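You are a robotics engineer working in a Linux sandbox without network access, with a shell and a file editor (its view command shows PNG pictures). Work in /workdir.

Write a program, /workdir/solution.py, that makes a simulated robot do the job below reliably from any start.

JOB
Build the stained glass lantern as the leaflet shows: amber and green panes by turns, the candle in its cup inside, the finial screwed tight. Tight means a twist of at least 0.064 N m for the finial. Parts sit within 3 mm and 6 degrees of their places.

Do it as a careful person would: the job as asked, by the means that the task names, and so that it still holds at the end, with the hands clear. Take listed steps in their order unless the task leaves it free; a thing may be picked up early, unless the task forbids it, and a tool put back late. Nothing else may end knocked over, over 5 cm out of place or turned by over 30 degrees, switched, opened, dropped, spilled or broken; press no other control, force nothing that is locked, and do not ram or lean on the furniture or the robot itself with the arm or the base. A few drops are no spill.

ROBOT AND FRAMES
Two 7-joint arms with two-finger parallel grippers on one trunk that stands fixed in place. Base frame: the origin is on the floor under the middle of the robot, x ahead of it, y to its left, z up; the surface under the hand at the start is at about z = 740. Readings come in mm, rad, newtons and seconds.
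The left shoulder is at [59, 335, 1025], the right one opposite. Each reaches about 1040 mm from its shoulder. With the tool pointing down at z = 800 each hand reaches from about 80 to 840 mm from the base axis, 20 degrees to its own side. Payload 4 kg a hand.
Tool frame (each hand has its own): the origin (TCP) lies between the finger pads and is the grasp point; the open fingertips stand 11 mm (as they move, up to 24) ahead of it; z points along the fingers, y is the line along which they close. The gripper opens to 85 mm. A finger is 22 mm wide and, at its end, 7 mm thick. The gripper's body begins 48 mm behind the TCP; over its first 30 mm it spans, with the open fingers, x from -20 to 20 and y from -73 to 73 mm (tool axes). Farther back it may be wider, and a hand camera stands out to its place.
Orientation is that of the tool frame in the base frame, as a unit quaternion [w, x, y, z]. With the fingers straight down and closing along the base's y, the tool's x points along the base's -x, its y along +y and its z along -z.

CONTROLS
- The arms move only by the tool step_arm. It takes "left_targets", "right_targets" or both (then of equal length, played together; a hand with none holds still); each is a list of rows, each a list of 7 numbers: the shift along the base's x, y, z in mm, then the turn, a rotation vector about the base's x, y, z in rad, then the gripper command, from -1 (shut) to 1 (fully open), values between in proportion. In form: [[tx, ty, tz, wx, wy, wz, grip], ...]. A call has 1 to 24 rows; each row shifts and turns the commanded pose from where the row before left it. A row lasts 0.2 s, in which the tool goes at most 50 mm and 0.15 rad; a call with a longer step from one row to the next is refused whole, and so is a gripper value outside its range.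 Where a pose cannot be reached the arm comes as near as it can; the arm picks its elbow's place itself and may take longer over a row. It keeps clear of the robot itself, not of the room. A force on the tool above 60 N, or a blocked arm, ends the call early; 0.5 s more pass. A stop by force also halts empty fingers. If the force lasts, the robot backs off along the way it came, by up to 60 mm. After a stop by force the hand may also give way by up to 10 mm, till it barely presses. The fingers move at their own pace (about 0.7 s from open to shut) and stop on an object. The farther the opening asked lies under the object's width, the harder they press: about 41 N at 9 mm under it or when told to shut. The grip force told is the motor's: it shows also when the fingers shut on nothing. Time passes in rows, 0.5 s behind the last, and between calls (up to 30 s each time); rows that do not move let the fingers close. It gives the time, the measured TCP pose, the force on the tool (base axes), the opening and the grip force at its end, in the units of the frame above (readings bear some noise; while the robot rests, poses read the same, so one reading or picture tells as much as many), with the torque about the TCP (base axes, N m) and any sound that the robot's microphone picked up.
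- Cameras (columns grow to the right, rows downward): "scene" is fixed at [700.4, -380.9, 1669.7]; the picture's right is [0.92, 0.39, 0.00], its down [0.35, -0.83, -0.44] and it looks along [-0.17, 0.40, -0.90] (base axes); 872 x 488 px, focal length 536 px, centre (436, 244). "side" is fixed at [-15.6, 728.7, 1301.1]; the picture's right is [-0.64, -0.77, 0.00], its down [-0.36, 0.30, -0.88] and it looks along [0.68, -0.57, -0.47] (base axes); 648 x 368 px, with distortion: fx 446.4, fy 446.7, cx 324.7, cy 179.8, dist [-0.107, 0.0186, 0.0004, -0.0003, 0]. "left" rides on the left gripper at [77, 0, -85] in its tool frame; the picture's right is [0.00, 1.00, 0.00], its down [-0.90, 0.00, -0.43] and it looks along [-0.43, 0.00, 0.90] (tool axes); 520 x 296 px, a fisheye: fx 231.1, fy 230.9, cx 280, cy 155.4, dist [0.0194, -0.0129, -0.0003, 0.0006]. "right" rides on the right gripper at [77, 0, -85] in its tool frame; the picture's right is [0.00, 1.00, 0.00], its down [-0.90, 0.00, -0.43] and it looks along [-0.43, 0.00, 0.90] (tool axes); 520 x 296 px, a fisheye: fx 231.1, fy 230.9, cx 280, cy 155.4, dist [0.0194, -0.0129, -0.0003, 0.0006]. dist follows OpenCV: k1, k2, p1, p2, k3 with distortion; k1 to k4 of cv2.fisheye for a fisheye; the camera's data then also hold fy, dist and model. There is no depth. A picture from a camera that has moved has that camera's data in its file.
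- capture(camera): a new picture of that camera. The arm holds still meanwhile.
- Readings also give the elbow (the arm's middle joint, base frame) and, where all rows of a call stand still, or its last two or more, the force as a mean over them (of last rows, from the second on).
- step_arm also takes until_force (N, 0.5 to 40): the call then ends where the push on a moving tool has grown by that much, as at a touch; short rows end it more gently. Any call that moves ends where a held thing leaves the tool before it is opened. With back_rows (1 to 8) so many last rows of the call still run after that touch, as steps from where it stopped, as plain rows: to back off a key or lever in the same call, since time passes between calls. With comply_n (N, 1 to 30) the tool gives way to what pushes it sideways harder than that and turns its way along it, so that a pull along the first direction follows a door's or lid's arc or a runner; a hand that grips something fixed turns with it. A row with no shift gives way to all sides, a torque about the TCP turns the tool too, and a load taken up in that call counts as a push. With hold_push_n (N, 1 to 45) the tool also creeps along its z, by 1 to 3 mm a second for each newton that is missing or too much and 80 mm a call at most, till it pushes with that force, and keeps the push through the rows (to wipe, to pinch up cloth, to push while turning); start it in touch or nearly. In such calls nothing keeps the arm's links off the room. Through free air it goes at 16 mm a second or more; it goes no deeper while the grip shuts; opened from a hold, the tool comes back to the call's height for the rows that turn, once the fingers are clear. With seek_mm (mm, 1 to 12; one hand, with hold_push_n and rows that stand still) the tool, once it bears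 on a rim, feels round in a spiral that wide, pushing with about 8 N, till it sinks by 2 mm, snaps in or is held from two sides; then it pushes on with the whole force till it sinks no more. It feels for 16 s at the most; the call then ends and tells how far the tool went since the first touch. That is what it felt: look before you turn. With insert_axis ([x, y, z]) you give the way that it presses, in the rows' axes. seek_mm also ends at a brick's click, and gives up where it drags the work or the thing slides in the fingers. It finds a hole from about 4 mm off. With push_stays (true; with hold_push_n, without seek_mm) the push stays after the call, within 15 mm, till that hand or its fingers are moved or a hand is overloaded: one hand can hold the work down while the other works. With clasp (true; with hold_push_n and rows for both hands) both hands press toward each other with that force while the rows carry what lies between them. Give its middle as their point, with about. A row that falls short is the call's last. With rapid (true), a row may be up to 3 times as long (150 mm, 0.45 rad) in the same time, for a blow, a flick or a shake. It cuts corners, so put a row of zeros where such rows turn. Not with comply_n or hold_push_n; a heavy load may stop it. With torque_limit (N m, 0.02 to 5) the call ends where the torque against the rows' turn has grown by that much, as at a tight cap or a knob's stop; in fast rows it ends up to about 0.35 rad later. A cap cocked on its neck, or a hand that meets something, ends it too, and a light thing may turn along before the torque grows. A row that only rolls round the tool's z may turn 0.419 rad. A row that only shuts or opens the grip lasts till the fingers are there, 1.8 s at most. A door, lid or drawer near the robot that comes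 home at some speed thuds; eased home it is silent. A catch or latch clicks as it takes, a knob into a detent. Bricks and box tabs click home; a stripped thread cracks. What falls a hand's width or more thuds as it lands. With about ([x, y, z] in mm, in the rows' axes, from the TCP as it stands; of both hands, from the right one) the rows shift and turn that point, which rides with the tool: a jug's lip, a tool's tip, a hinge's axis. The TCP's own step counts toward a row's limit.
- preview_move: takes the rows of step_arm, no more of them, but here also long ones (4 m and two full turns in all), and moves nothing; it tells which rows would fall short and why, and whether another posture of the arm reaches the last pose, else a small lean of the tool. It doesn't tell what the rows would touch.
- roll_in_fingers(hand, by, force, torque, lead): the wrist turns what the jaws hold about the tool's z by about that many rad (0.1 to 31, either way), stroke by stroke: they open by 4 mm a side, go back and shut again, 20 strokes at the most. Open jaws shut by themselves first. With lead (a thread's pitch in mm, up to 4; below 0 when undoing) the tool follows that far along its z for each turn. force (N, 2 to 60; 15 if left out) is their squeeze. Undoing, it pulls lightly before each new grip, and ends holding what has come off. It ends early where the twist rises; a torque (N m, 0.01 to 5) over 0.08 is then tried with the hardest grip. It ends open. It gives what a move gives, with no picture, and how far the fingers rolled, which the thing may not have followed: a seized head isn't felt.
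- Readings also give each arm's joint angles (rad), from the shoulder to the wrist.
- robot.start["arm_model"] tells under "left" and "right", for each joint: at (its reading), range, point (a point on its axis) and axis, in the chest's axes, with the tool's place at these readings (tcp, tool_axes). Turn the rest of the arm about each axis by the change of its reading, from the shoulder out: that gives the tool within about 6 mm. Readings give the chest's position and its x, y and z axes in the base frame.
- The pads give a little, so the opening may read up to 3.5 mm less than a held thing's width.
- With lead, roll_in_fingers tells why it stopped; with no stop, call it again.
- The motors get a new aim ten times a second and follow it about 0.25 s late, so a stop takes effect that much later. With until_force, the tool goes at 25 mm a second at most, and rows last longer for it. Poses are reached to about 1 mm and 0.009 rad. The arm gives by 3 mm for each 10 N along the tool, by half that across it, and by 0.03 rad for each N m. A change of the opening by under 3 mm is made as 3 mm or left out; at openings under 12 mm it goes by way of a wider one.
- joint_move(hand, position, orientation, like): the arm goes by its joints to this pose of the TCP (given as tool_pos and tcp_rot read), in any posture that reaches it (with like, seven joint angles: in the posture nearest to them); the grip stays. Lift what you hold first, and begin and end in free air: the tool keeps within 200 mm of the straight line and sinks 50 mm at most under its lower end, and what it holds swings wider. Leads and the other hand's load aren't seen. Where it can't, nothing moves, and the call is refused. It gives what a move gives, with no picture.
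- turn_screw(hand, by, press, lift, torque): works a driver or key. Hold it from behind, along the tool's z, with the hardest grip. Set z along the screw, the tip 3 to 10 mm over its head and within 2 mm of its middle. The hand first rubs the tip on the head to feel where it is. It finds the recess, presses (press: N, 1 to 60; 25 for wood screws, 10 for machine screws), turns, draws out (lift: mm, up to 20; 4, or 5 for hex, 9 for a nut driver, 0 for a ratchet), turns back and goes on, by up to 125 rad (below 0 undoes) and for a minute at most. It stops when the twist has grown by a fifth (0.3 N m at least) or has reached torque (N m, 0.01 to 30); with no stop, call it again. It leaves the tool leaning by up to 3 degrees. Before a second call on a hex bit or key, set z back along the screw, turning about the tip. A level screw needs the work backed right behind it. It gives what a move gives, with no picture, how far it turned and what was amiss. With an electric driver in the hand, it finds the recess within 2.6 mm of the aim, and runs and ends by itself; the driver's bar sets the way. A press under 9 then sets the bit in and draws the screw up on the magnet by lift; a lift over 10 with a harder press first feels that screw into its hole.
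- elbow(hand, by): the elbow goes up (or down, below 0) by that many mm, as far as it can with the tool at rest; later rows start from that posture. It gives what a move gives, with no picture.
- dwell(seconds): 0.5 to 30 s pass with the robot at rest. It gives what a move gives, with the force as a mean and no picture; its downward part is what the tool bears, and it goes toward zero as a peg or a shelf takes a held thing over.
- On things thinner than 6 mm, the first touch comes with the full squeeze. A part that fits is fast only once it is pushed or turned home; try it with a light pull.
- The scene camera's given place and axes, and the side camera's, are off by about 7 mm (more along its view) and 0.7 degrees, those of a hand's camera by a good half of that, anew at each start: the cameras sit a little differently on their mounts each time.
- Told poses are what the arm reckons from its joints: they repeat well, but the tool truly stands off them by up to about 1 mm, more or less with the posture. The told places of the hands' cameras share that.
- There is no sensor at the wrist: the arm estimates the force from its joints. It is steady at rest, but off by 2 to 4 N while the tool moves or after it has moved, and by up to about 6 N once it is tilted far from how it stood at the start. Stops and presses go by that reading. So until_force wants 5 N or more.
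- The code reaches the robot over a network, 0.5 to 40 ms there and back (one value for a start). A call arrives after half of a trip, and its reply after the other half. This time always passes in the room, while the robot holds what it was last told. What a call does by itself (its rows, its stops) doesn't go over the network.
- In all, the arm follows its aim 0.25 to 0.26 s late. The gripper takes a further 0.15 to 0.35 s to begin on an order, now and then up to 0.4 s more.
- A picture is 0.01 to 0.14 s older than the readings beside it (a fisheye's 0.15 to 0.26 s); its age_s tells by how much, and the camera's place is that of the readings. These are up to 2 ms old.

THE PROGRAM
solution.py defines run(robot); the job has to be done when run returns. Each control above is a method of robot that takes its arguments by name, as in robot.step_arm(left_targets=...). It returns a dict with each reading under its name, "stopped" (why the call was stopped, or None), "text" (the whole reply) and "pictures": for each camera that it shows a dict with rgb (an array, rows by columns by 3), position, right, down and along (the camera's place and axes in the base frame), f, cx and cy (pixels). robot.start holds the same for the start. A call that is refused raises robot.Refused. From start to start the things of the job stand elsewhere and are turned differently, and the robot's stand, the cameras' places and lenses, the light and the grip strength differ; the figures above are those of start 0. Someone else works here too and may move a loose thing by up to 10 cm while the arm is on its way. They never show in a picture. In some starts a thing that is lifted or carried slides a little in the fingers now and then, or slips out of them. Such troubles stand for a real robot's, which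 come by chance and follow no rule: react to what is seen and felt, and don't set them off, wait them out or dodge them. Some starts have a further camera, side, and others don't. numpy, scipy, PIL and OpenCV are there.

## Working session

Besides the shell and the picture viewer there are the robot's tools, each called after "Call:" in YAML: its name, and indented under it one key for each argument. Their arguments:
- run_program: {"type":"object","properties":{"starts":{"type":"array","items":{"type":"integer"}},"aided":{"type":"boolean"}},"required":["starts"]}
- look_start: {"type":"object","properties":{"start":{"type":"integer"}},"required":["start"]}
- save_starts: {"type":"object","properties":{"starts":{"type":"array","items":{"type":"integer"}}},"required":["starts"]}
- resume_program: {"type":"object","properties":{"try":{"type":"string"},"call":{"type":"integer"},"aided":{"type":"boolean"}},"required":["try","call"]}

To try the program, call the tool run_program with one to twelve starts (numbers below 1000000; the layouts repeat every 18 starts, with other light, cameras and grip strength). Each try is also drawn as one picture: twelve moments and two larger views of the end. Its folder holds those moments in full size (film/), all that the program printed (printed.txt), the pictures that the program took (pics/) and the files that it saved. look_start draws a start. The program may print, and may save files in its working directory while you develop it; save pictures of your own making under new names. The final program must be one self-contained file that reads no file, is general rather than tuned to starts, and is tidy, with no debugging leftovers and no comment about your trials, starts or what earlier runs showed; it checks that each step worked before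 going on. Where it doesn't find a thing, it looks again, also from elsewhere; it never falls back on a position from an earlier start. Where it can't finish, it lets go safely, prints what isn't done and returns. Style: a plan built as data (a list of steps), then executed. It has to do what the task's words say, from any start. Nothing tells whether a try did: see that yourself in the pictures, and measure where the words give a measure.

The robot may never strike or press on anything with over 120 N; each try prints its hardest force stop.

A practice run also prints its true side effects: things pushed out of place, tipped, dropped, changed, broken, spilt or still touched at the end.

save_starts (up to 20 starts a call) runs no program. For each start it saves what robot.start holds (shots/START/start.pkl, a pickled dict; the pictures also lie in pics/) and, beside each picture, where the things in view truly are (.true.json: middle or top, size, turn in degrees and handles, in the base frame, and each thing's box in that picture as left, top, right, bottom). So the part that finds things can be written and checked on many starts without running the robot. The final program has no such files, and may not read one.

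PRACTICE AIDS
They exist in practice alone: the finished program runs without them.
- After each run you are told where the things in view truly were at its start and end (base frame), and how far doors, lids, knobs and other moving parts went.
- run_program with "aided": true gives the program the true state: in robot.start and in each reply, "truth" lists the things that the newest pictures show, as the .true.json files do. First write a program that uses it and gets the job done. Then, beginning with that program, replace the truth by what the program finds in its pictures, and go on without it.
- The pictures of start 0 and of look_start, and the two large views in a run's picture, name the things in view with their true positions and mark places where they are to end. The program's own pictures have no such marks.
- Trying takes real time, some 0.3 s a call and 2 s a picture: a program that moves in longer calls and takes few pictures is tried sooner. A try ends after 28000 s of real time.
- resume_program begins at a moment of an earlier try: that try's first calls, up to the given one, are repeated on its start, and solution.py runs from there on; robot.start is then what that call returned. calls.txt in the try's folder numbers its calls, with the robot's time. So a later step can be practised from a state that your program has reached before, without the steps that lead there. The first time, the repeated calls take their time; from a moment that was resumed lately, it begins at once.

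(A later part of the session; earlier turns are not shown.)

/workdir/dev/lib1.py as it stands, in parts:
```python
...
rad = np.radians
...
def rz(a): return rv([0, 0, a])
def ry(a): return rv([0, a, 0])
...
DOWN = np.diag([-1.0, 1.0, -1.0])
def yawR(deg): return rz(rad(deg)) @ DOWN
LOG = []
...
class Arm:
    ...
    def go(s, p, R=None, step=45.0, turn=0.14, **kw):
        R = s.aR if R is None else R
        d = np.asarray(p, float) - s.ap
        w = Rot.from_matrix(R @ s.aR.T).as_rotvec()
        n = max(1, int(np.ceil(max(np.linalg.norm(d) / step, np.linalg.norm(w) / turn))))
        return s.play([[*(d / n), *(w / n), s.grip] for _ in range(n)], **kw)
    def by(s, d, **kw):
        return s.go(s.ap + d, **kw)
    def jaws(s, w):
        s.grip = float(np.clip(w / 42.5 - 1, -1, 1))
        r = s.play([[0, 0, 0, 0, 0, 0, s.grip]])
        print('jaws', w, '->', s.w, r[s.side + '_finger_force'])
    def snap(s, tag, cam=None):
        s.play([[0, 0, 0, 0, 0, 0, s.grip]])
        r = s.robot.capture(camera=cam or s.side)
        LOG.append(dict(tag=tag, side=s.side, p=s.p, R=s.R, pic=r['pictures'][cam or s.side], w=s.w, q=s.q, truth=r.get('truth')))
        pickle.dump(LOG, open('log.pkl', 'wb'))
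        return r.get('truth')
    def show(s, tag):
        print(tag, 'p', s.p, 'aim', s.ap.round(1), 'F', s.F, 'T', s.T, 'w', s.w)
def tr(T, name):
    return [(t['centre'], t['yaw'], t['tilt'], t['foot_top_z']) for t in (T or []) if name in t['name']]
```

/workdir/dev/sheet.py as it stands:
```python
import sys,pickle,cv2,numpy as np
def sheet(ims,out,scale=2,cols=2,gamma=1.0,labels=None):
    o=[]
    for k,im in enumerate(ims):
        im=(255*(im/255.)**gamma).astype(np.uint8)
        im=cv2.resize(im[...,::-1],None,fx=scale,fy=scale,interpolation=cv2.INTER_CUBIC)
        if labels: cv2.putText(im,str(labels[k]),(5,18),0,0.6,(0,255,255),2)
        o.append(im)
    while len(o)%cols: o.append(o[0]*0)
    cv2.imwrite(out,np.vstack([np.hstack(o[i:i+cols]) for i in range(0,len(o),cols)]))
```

```bash
cd /workdir; cat $(ls -d runs/* | tail -1)/printed.txt | cut -c1-200
```

```text
jaws 72 -> 72.4 0.1
jaws 45 -> 56.0 38.9
([591.0, 92.0, 918.0], -95.0, 1, [868.0, 969.0])
(0, 0) in  n -0.2 t -0.1 z 952.9 [-0.3 -2.4  0.9] [ 0.25  0.06 -0.03]
(0, 0.5) in  n -0.3 t 1.1 z 952.8 [ 0.6 -2.1  0.1] [ 0.23  0.15 -0.05]
(0, -0.5) in  n -0.0 t -0.3 z 952.8 [ 0.3 -1.9 -0.2] [0.2  0.06 0.03]
(0, 1) in  n 0.0 t 1.2 z 953.2 [ 0.5 -2.6  0.7] [0.42 0.28 0.  ]
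     [([646.0, 88.0, 797.0], 85.0, 0, [740.0, 855.0])] ([591.0, 94.0, 909.0], -95.0, 0, [858.0, 959.0])
(0, -1) in  n -0.1 t -0.4 z 952.9 [ 0.3 -1.1  0.8] [0.2  0.17 0.12]
     [([646.0, 88.0, 797.0], 85.0, 0, [740.0, 855.0])] ([590.0, 92.0, 909.0], -95.0, 0, [859.0, 959.0])
(0, 1.5) in  n -0.2 t 1.4 z 953.1 [ 1.2  0.7 -0.3] [-0.15  0.24 -0.02]
(0, -1.5) in  n 0.1 t -0.6 z 953.7 [-2.5  0.6  2.2] [ 0.25 -0.3   0.06]
(0, 2) in  n 0.4 t 1.8 z 953.5 [-0.7 -4.3 -1.6] [ 0.28 -0.2  -0.04]
     [([646.0, 88.0, 797.0], 85.0, 0, [740.0, 855.0])] ([590.0, 95.0, 909.0], -95.0, 0, [859.0, 959.0])
(0, -2) in  n -0.4 t -1.2 z 953.0 [-3.   0.7 -0.1] [ 0.43 -0.2  -0.12]
     [([646.0, 88.0, 797.0], 85.0, 0, [740.0, 855.0])] ([590.0, 90.0, 909.0], -95.0, 0, [859.0, 959.0])
(0, 3) in  n -0.0 t 1.9 z 953.3 [-1.6 -2.6  0.8] [-0.18 -0.03  0.06]
     [([646.0, 88.0, 797.0], 85.0, 0, [740.0, 855.0])] ([591.0, 95.0, 909.0], -95.0, 0, [859.0, 960.0])
(0, -3) hit n -0.2 t -3.1 z 960.7 [ 1.  -2.6  0.8] [0.44 0.25 0.11]
     [([646.0, 88.0, 797.0], 85.0, 0, [740.0, 855.0])] ([590.0, 89.0, 909.0], -95.0, 0, [858.0, 959.0])
(1, 0) in  n 0.5 t 0.2 z 952.9 [ 0.3 -1.6  0.1] [ 0.25 -0.04 -0.14]
(-1, 0) in  n -0.4 t 0.8 z 953.5 [-0.7 -1.6 -0.5] [0.39 0.23 0.08]
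(2, 0) in  n 1.8 t -0.1 z 953.0 [-0.4 -3.2  0. ] [ 0.49 -0.47  0.16]
     [([646.0, 88.0, 797.0], 85.0, 0, [740.0, 855.0])] ([588.0, 93.0, 909.0], -95.0, 0, [859.0, 959.0])
(-2, 0) in  n -1.7 t 0.2 z 953.2 [-1.2 -2.4 -1.6] [0.35 0.13 0.06]
     [([646.0, 88.0, 797.0], 85.0, 0, [740.0, 855.0])] ([592.0, 92.0, 909.0], -95.0, 1, [859.0, 959.0])
(3, 0) hit n 3.0 t -0.0 z 961.1 [ 1.8 -2.  -0.3] [0.44 0.32 0.12]
     [([646.0, 88.0, 797.0], 85.0, 0, [740.0, 855.0])] ([587.0, 92.0, 909.0], -95.0, 1, [859.0, 959.0])
(-3, 0) in  n -2.8 t 0.4 z 953.3 [-1.6 -1.4 -0.9] [0.32 0.45 0.07]
     [([646.0, 88.0, 797.0], 85.0, 0, [740.0, 855.0])] ([592.0, 92.0, 909.0], -95.0, 1, [859.0, 959.0])
(4, 0) hit n 4.3 t 0.5 z 961.2 [-1.9 -2.4  0.8] [ 0.5  -0.2  -0.02]
     [([646.0, 88.0, 797.0], 85.0, 0, [740.0, 855.0])] ([585.0, 93.0, 909.0], -95.0, 1, [859.0, 959.0])
(-4, 0) in  n -3.5 t -0.1 z 952.9 [-1.8 -0.5 -1. ] [ 0.25  0.26 -0.05]
     [([646.0, 88.0, 797.0], 85.0, 0, [740.0, 855.0])] ([593.0, 93.0, 909.0], -95.0, 2, [859.0, 959.0])
```

```bash
cd /workdir && cat > dev/explore6.py <<'EOF'
def run(robot):
    L, Rr = Arm(robot, 'left'), Arm(robot, 'right')
    c = np.array([645.9, 87.9, 0])
    Z = lambda z: np.array([0, 0, z])
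    Rr.go([400, -280, 1050], DOWN)
    L.jaws(72)
    L.go([589, 280, 920], yawR(-15)); L.go([590.5, 279.6, 885])
    L.go([590.5, 279.6, 848], step=5, until_force=8); L.jaws(45)
    L.by([0, 0, 30], step=5); L.by([0, 0, 90])
    n = rz(rad(175)) @ [1, 0, 0]; t = rz(rad(85)) @ [1, 0, 0]
    R = rz(rad(-5)) @ ry(rad(-2)) @ DOWN
    L.go(c + 56 * n + Z(968), R); print(tr(L.snap('pane_over'), 'amber')[0])
    L.go(c + 56 * n + Z(880), step=4, until_force=8); L.show('pane down')
    L.go(c + 56 * n + Z(870), step=1, until_force=5); L.show('fingers on posts')
    L.by([0, 0, 1.5]); print(tr(L.snap('pane_in'), 'amber')[0])
    L.jaws(64); print(tr(L.snap('pane_released'), 'amber')[0])
    L.by([0, 0, 40]); L.snap('pane_done')
    # roof
    L.go([519, 448, 920], yawR(-9 + 60)); L.jaws(55); L.go([519, 448, 860]); L.snap('roof_pre')
    L.go([519, 448, 808], step=5, until_force=8); L.jaws(0); L.snap('roof_grip')
    L.go([519, 448, 940]); print(tr(L.snap('roof_up'), 'roof')); L.show('roof up')
    R = yawR(-5 + 60)
    L.go(c + Z(935), R); L.snap('roof_over'); L.snap('scene', 'side')
    for dx, dy, da in [(0, 0, 0), (1.5, 0, 0), (-1.5, 0, 0), (0, 1.5, 0), (0, -1.5, 0), (3, 0, 0), (-3, 0, 0), (0, 3, 0), (0, -3, 0), (0, 0, 2), (0, 0, -2), (0, 0, 4), (0, 0, -4), (0, 0, 0)]:
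        L.go(c + [dx, dy, 926], rz(rad(da)) @ R)
        r = L.by([0, 0, -20], step=1, until_force=6)
        print((dx, dy, da), 'hit' if r['stopped'] else 'in ', (L.p - c).round(1), L.F, L.T)
        T = L.snap('t'); print('    ', tr(T, 'frame'), tr(T, 'roof'))
        if (dx, dy, da) != (0, 0, 0) or len(LOG) < 15: L.by([0, 0, 926 - L.ap[2]], step=6)
    L.jaws(50); L.by([0, 0, 35]); T = L.snap('roof_done'); print('    ', tr(T, 'frame'), tr(T, 'roof'))
    L.go([400, 400, 1000])
    # finial
    Rr.jaws(45)
    Rr.go([725, -253, 900], yawR(-22 - 90)); Rr.go([725, -253, 830]); print(tr(Rr.snap('finial_pre'), 'finial'))
    Rr.go([725, -253, 790]); Rr.snap('finial_pre')
EOF
cat dev/lib1.py dev/explore6.py > solution.py
```

```text
(no output)
```

Call:
run_program:
  starts: [0]
  aided: true

```text
start 0: the program ran to its end; ended at 135 s after 121 calls; force stops 0; side effects: none; picture: runs/008_start0/film.png
truly, at the start (base frame, mm): lantern frame middle [646.0, 88.0, 797.0], turned 85.0 degrees; candle cup middle [494.0, 74.0, 752.0], turned -109.0 degrees; lantern candle middle [682.0, -71.0, 761.0], turned -141.0 degrees; amber pane middle [589.0, 280.0, 798.0], turned -105.0 degrees; amber pane middle [636.0, 267.0, 798.0], turned -105.0 degrees; amber pane middle [682.0, 255.0, 798.0], turned -105.0 degrees; green pane middle [563.0, -201.0, 798.0], turned -117.0 degrees; green pane middle [606.0, -224.0, 798.0], turned -117.0 degrees; green pane middle [648.0, -246.0, 798.0], turned -117.0 degrees; lantern roof middle [519.0, 448.0, 778.0], turned 81.0 degrees; finial middle [725.0, -253.0, 752.0], turned 68.0 degrees; pane rack middle [634.0, 268.0, 754.0], turned -105.0 degrees; pane rack middle [604.0, -223.0, 754.0], turned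 -117.0 degrees
truly, at the end (base frame, mm): lantern frame middle [645.0, 88.0, 797.0], turned 86.0 degrees; candle cup middle [494.0, 74.0, 752.0], turned -109.0 degrees; lantern candle middle [682.0, -71.0, 761.0], turned -141.0 degrees; amber pane middle [590.0, 93.0, 804.0], turned -95.0 degrees; amber pane middle [636.0, 267.0, 798.0], turned -105.0 degrees; amber pane middle [682.0, 255.0, 798.0], turned -105.0 degrees; green pane middle [563.0, -201.0, 798.0], turned -117.0 degrees; green pane middle [606.0, -224.0, 798.0], turned -117.0 degrees; green pane middle [648.0, -246.0, 798.0], turned -117.0 degrees; lantern roof middle [646.0, 87.0, 885.0], turned 86.0 degrees; finial middle [725.0, -253.0, 752.0], turned 68.0 degrees; pane rack middle [604.0, -223.0, 754.0], turned -117.0 degrees; lantern leaflet middle [901.0, -72.0, 873.0], turned -89.0 degrees; box of glazing points middle [985.0, -505.0, 785.0], turned -102.0 degrees; pane rack middle [634.0, 268.0, 754.0], turned -105.0 degrees
0, 885.0], 85.0, 0, [847.0, 923.0])]
(-1.5, 0, 0) hit [-1.300e+00  4.000e-01  9.151e+02] [-1.5 -0.5 -1.2] [ 0.01 -0.07  0.19]
     [([646.0, 88.0, 797.0], 85.0, 0, [740.0, 855.0])] [([644.0, 87.0, 885.0], 85.0, 0, [847.0, 923.0])]
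(0, 1.5, 0) hit [1.000e-01 2.000e+00 9.151e+02] [ 0.2  0.3 -1.5] [-0.12  0.12 -0.01]
     [([646.0, 88.0, 797.0], 85.0, 0, [740.0, 855.0])] [([646.0, 89.0, 885.0], 85.0, 0, [847.0, 923.0])]
(0, -1.5, 0) hit [ 2.000e-01 -8.000e-01  9.148e+02] [-1.6 -2.1 -0.6] [ 0.31 -0.09  0.04]
     [([646.0, 88.0, 797.0], 85.0, 0, [740.0, 855.0])] [([646.0, 86.0, 885.0], 85.0, 0, [847.0, 923.0])]
(3, 0, 0) hit [3.400e+00 6.000e-01 9.228e+02] [-2.6 -1.6 -1.1] [ 0.37 -0.13 -0.09]
     [([646.0, 88.0, 797.0], 85.0, 0, [740.0, 855.0])] [([649.0, 88.0, 893.0], 86.0, 0, [854.0, 931.0])]
(-3, 0, 0) hit [-1.400e+00  4.000e-01  9.153e+02] [ 2.9  0.3 -1.1] [-0.2  -0.11 -0.14]
     [([646.0, 88.0, 797.0], 85.0, 0, [740.0, 855.0])] [([644.0, 87.0, 885.0], 85.0, 0, [847.0, 923.0])]
(0, 3, 0) hit [  0.    2.9 916.1] [-0.3 -2.4  0.2] [ 0.15  0.05 -0.06]
     [([645.0, 88.0, 797.0], 85.0, 0, [740.0, 855.0])] [([646.0, 90.0, 886.0], 86.0, 1, [847.0, 925.0])]
(0, -3, 0) hit [ 2.000e-01 -3.200e+00  9.227e+02] [ 1.8 -1.  -0.1] [0.16 0.23 0.04]
     [([645.0, 88.0, 797.0], 86.0, 0, [740.0, 855.0])] [([646.0, 84.0, 892.0], 86.0, 0, [854.0, 931.0])]
(0, 0, 2) hit [-1.000e-01  7.000e-01  9.152e+02] [-0.3 -1.4  0. ] [ 0.05 -0.09 -0.02]
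     [([645.0, 88.0, 797.0], 86.0, 0, [740.0, 855.0])] [([645.0, 88.0, 885.0], 88.0, 0, [847.0, 924.0])]
(0, 0, -2) hit [3.000e-01 7.000e-01 9.153e+02] [-1.9 -0.7 -0.2] [ 0.   -0.16 -0.05]
     [([645.0, 88.0, 797.0], 86.0, 0, [740.0, 855.0])] [([646.0, 88.0, 885.0], 84.0, 0, [847.0, 923.0])]
(0, 0, 4) hit [-2.000e-01  8.000e-01  9.219e+02] [-2.   0.1 -2.4] [-0.1 -0.4  0.1]
     [([645.0, 88.0, 797.0], 86.0, 0, [740.0, 855.0])] [([646.0, 88.0, 892.0], 90.0, 0, [854.0, 930.0])]
(0, 0, -4) hit [-1.00e-01  7.00e-01  9.21e+02] [-2.  -1.7 -1.5] [ 0.3  -0.16  0.11]
     [([645.0, 88.0, 797.0], 86.0, 0, [740.0, 855.0])] [([646.0, 88.0, 891.0], 82.0, 0, [853.0, 930.0])]
(0, 0, 0) hit [7.00e-01 3.00e-01 9.15e+02] [-0.5 -1.  -0.4] [ 0.01  0.2  -0.02]
     [([645.0, 88.0, 797.0], 86.0, 0, [740.0, 855.0])] [([646.0, 87.0, 885.0], 86.0, 0, [847.0, 923.0])]
jaws 50 -> 49.6 0.0
     [([645.0, 88.0, 797.0], 86.0, 0, [740.0, 855.0])] [([646.0, 87.0, 885.0], 86.0, 0, [847.0, 923.0])]
jaws 45 -> 45.2 0.1
[([725.0, -253.0, 752.0], 68.0, 89, [739.0, 765.0])]
```

```bash
cd /workdir; cat $(ls -d runs/* | tail -1)/printed.txt | cut -c1-200 | head -24
```

```text
jaws 72 -> 72.4 0.1
jaws 45 -> 56.0 39.2
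([590.0, 93.0, 918.0], -95.0, 0, [868.0, 968.0])
pane down p [590.   92.8 879.5] aim [590.1  92.8 880. ] F [-1.3  0.6 -0.6] T [-0.03  0.24  0.16] w 56.0
fingers on posts p [590.   93.1 875.8] aim [590.1  92.8 875.8] F [ 0.4 -0.5  0.2] T [0.   0.11 0.01] w 56.0
([590.0, 93.0, 827.0], -95.0, 0, [777.0, 877.0])
jaws 64 -> 64.8 0.1
([590.0, 93.0, 804.0], -95.0, 0, [754.0, 854.0])
jaws 55 -> 54.8 0.0
jaws 0 -> 31.6 40.9
[([519.0, 448.0, 910.0], 82.0, 0, [872.0, 948.0])]
roof up p [519.  448.2 940. ] aim [519. 448. 940.] F [ 0.4 -1.6 -2.1] T [ 0.28  0.17 -0.03] w 31.6
(0, 0, 0) hit [3.000e-01 8.000e-01 9.151e+02] [ 0.3 -2.9 -0.3] [0.61 0.   0.08]
     [([646.0, 88.0, 797.0], 85.0, 0, [740.0, 855.0])] [([646.0, 88.0, 885.0], 85.0, 0, [847.0, 923.0])]
(1.5, 0, 0) hit [1.300e+00 8.000e-01 9.152e+02] [-0.2 -0.7  0.3] [ 0.03  0.1  -0.01]
     [([646.0, 88.0, 797.0], 85.0, 0, [740.0, 855.0])] [([647.0, 88.0, 885.0], 85.0, 0, [847.0, 923.0])]
(-1.5, 0, 0) hit [-1.300e+00  4.000e-01  9.151e+02] [-1.5 -0.5 -1.2] [ 0.01 -0.07  0.19]
     [([646.0, 88.0, 797.0], 85.0, 0, [740.0, 855.0])] [([644.0, 87.0, 885.0], 85.0, 0, [847.0, 923.0])]
(0, 1.5, 0) hit [1.000e-01 2.000e+00 9.151e+02] [ 0.2  0.3 -1.5] [-0.12  0.12 -0.01]
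     [([646.0, 88.0, 797.0], 85.0, 0, [740.0, 855.0])] [([646.0, 89.0, 885.0], 85.0, 0, [847.0, 923.0])]
(0, -1.5, 0) hit [ 2.000e-01 -8.000e-01  9.148e+02] [-1.6 -2.1 -0.6] [ 0.31 -0.09  0.04]
     [([646.0, 88.0, 797.0], 85.0, 0, [740.0, 855.0])] [([646.0, 86.0, 885.0], 85.0, 0, [847.0, 923.0])]
(3, 0, 0) hit [3.400e+00 6.000e-01 9.228e+02] [-2.6 -1.6 -1.1] [ 0.37 -0.13 -0.09]
     [([646.0, 88.0, 797.0], 85.0, 0, [740.0, 855.0])] [([649.0, 88.0, 893.0], 86.0, 0, [854.0, 931.0])]
```

```bash
cd /workdir; python3 -c "
import sys; sys.path.insert(0,'dev')
from sheet import *
log=pickle.load(open('runs/008_start0/log.pkl','rb'))
print([(i,e['tag']) for i,e in enumerate(log)])
s=[log[i] for i in (0,2,3,5,7,23,24,25)]
sheet([e['pic']['rgb'] for e in s],f'tmp/e0.png',1.5,2,0.7,[e['tag'] for e in s])
"
```

```text
[(0, 'pane_over'), (1, 'pane_in'), (2, 'pane_released'), (3, 'pane_done'), (4, 'roof_pre'), (5, 'roof_grip'), (6, 'roof_up'), (7, 'roof_over'), (8, 'scene'), (9, 't'), (10, 't'), (11, 't'), (12, 't'), (13, 't'), (14, 't'), (15, 't'), (16, 't'), (17, 't'), (18, 't'), (19, 't'), (20, 't'), (21, 't'), (22, 't'), (23, 'roof_done'), (24, 'finial_pre'), (25, 'finial_pre')]
```

View /workdir/tmp/e0.png

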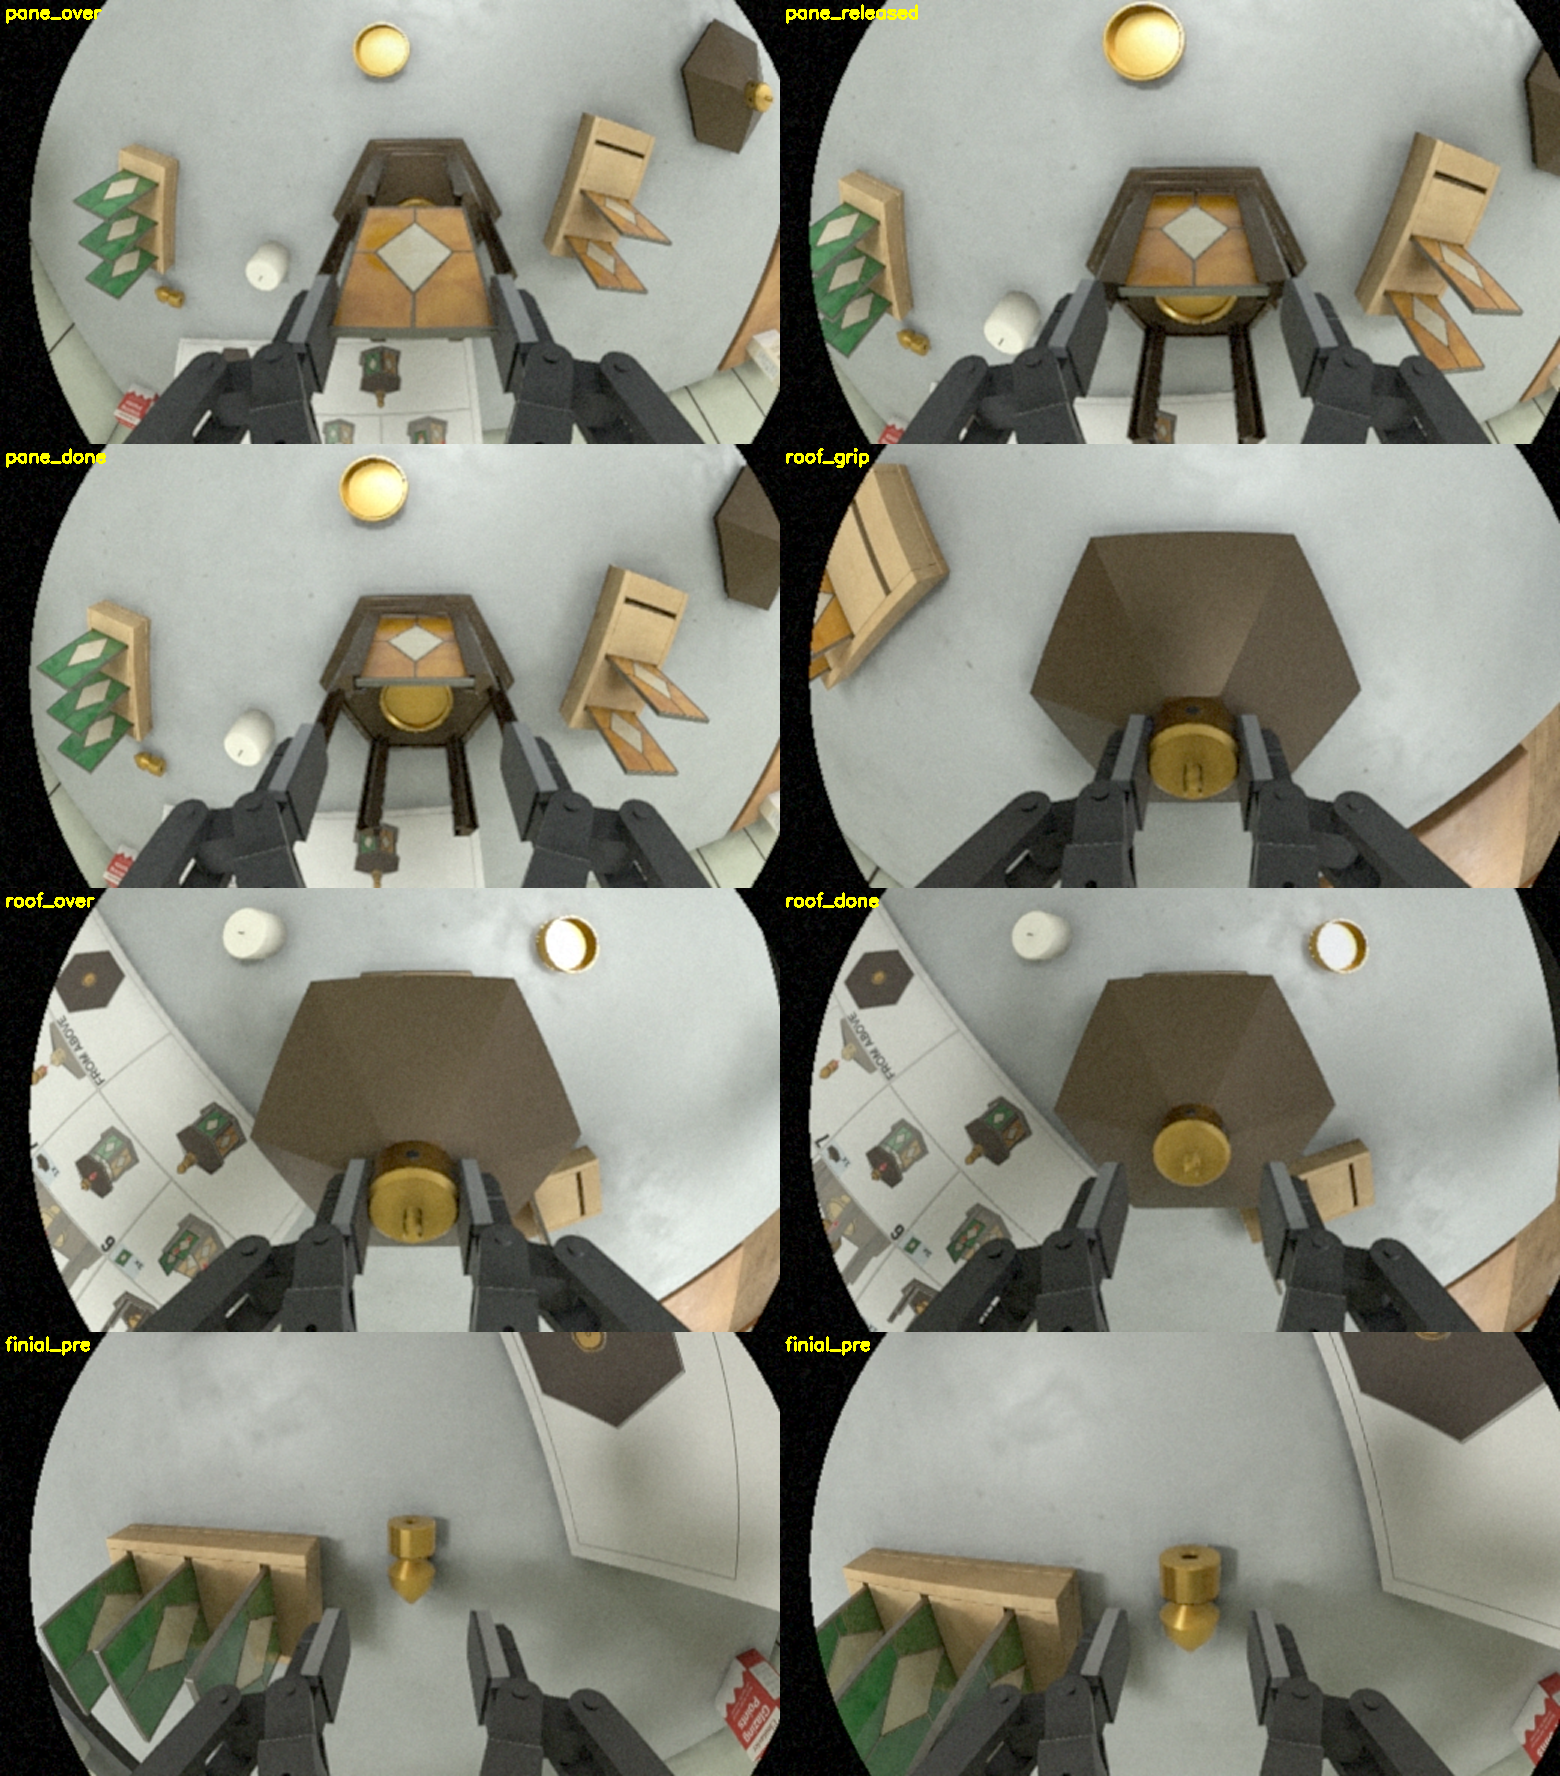

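```bash
cd /workdir && cat > dev/explore7.py <<'EOF'
def run(robot):
    L, Rr = Arm(robot, 'left'), Arm(robot, 'right')
    Z = lambda z: np.array([0, 0, z])
    u = lambda a: np.array([np.cos(rad(a)), np.sin(rad(a)), 0])
    Rr.go([725, -253, 768], step=3, until_force=8); Rr.jaws(0); print(tr(Rr.snap('finial_grip'), 'finial'))
    Rr.go([725, -253, 900]); S = np.array([380, -60, 0.]); Rr.go(S + Z(900), yawR(-49)); Rr.go(S + Z(780))
    Rr.by([0, 0, -16], step=1, until_force=5); Rr.show('laid'); Rr.jaws(45); Rr.by([0, 0, 50])
    T = tr(Rr.snap('finial_laid'), 'finial'); print(T)
    f = np.array(T[0][0], float); b = u(T[0][1])
    Rp = yawR(T[0][1] - 180) @ ry(rad(45))
    print('z', Rp[:, 2], 'x', Rp[:, 0], b)
    tipc = f + b * (23 - 9.5); tipc[2] = 750
    p = tipc - 24 * Rp[:, 2]
    Rr.go(p + Z(50), Rp); Rr.snap('tilt_pre'); print(Rr.q, Rr.last['right_elbow'])
    Rr.go(p, step=3, until_force=8); Rr.show('tilt at'); Rr.jaws(0); print(tr(Rr.snap('tilt_grip'), 'finial'))
    Rr.by([0, 0, 60])
    Rq = Rp @ ry(rad(-90))
    Rr.go(S + Z(830), Rq); print(tr(Rr.snap('tilt_turned'), 'finial')); print(Rr.q, Rr.last['right_elbow'])
    Rr.go(S + Z(778), step=5, until_force=8); Rr.by([0, 0, -16], step=1, until_force=5); Rr.show('stood'); print(tr(Rr.snap('tilt_stood'), 'finial'))
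    Rr.jaws(45); Rr.by(-40 * Rq[:, 2] + Z(10), step=10); T = tr(Rr.snap('tilt_left'), 'finial'); print(T)
    Rr.by(Z(60)); Rr.go([400, -280, 1000], yawR(-30))
    f = np.array(T[0][0], float)
    L.jaws(45); L.go([f[0], f[1], 900], yawR(90)); L.go([f[0], f[1], 830]); L.snap('up_pre')
    L.go([f[0], f[1], 767], step=4, until_force=8); L.jaws(0); print(tr(L.snap('up_grip'), 'finial'))
    L.by(Z(210)); L.go([646, 87.5, 965]); T = L.snap('over_stud'); print(tr(T, 'finial'), tr(T, 'roof'))
    L.go([646, 87.5, 955], step=3, until_force=8)
    L.by([0, 0, -22], step=1, until_force=5); L.show('on stud'); T = L.snap('on_stud'); print(tr(T, 'finial'), tr(T, 'roof'))
EOF
cat dev/lib1.py dev/explore7.py > solution.py
```

```text
(no output)
```

Call:
resume_program:
  try: "008_start0"
  call: 121
  aided: true

```text
start 0: the program crashed; ended at 178 s after 32 calls; force stops 0; side effects: none; picture: runs/009_start0/film.png
truly, at the start (base frame, mm): lantern frame middle [646.0, 88.0, 797.0], turned 85.0 degrees; candle cup middle [494.0, 74.0, 752.0], turned -109.0 degrees; lantern candle middle [682.0, -71.0, 761.0], turned -141.0 degrees; amber pane middle [589.0, 280.0, 798.0], turned -105.0 degrees; amber pane middle [636.0, 267.0, 798.0], turned -105.0 degrees; amber pane middle [682.0, 255.0, 798.0], turned -105.0 degrees; green pane middle [563.0, -201.0, 798.0], turned -117.0 degrees; green pane middle [606.0, -224.0, 798.0], turned -117.0 degrees; green pane middle [648.0, -246.0, 798.0], turned -117.0 degrees; lantern roof middle [519.0, 448.0, 778.0], turned 81.0 degrees; finial middle [725.0, -253.0, 752.0], turned 68.0 degrees; pane rack middle [634.0, 268.0, 754.0], turned -105.0 degrees; pane rack middle [604.0, -223.0, 754.0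], turned -117.0 degrees
truly, at the end (base frame, mm): lantern frame middle [645.0, 88.0, 797.0], turned 86.0 degrees; candle cup middle [494.0, 74.0, 752.0], turned -109.0 degrees; lantern candle middle [682.0, -71.0, 761.0], turned -141.0 degrees; amber pane middle [590.0, 93.0, 804.0], turned -95.0 degrees; amber pane middle [636.0, 267.0, 798.0], turned -105.0 degrees; amber pane middle [682.0, 255.0, 798.0], turned -105.0 degrees; green pane middle [563.0, -201.0, 798.0], turned -117.0 degrees; green pane middle [606.0, -224.0, 798.0], turned -117.0 degrees; green pane middle [649.0, -246.0, 798.0], turned -117.0 degrees; lantern roof middle [646.0, 87.0, 885.0], turned 86.0 degrees; finial middle [375.0, -71.0, 752.0], turned 44.0 degrees; pane rack middle [604.0, -223.0, 754.0], turned -117.0 degrees; pane rack middle [634.0, 268.0, 754.0], turned -105.0 degrees
 -0.24  0.  ] w 45.2
jaws 0 -> 40.4 37.0
[([387.0, -63.0, 752.0], -1.0, 94, [736.0, 769.0])]
[([374.0, -76.0, 831.0], 39.0, 62, [808.0, 854.0])]
[ 0.819  1.183  0.281  0.934 -0.152  1.937  0.443] [331.0, -49.1, 1182.0]
stood p [380.6 -59.4 767.6] aim [380.  -60.  767.6] F [-0.9  0.8  1.2] T [-0.06 -0.15 -0.16] w 40.4
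[([374.0, -76.0, 767.0], 39.0, 62, [744.0, 790.0])]
jaws 45 -> 45.2 0.1
[([375.0, -71.0, 752.0], 44.0, 87, [735.0, 770.0])]
   >> ['right hand out of reach, approached as far as the arm can: row 2 (row 2: joint 6 at its end (1 is at the shoulder); short by 28.0 mm and 0.017 rad)']
Traceback (most recent call last):
  File "solution.py", line 94, in run
    Rr.by(Z(60)); Rr.go([400, -280, 1000], yawR(-30))
    ~~~~~^^^^^^^
  File "solution.py", line 59, in by
    return s.go(s.ap + d, **kw)
           ~~~~^^^^^^^^^^^^^^^^
  File "solution.py", line 57, in go
    return s.play([[*(d / n), *(w / n), s.grip] for _ in range(n)], **kw)
           ~~~~~~^^^^^^^^^^^^^^^^^^^^^^^^^^^^^^^^^^^^^^^^^^^^^^^^^^^^^^^^
  File "solution.py", line 50, in play
    if np.linalg.norm(s.p - s.ap) > 6: raise RuntimeError(f'short {s.p} {s.ap} ' + r['text'])
                                       ^^^^^^^^^^^^^^^^^^^^^^^^^^^^^^^^^^^^^^^^^^^^^^^^^^^^^^
RuntimeError: short [400.6 -38.2 837.9] [398.92587157 -38.98069018 865.88427125] time_s: 177.7
left_tool_pos: [401.5, 400.3, 1000.5]
left_tcp_rot: [0.0, -0.461, 0.887, 0.0]
left_wrist_force: [-0.2, -0.9, -1.6]
left_wrist_torque: [0.15, -0.03, -0.11]
left_grip_width: 49.6
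left_finger_force: 0.0
left_joint angles: [-0.583, 0.176, -0.44, 1.84, 0.082, 1.145, 2.297]
left_elbow: [116.1, 374.1, 1440.0]
right_tool_pos: [400.6, -38.2, 837.9]
right_tcp_rot: [0.1, 0.789, 0.439, -0.417]
right_wrist_force: [-2.4, -1.9, 0.0]
right_wrist_torque: [0.08, -0.22, -0.28]
right_grip_width: 45.2
right_finger_force: 0.1
right_joint angles: [0.696, 1.255, -0.07, 0.721, 0.068, 2.054, 0.267]
right_elbow: [369.9, -77.9, 1156.0]
right hand out of reach, approached as far as the arm can: row 2 (row 2: joint 6 at its end (1 is at the shoulder); short by 28.0 mm and 0.017 rad)
right joints allow a turn about the tool's z of: [3.491, -2.793]
chest position: [-0.1, -0.2, 1024.8]
chest axes: [[1.0, 0.0, 0.0], [0.0, 1.0, 0.0], [0.0, 0.0, 1.0]]
```

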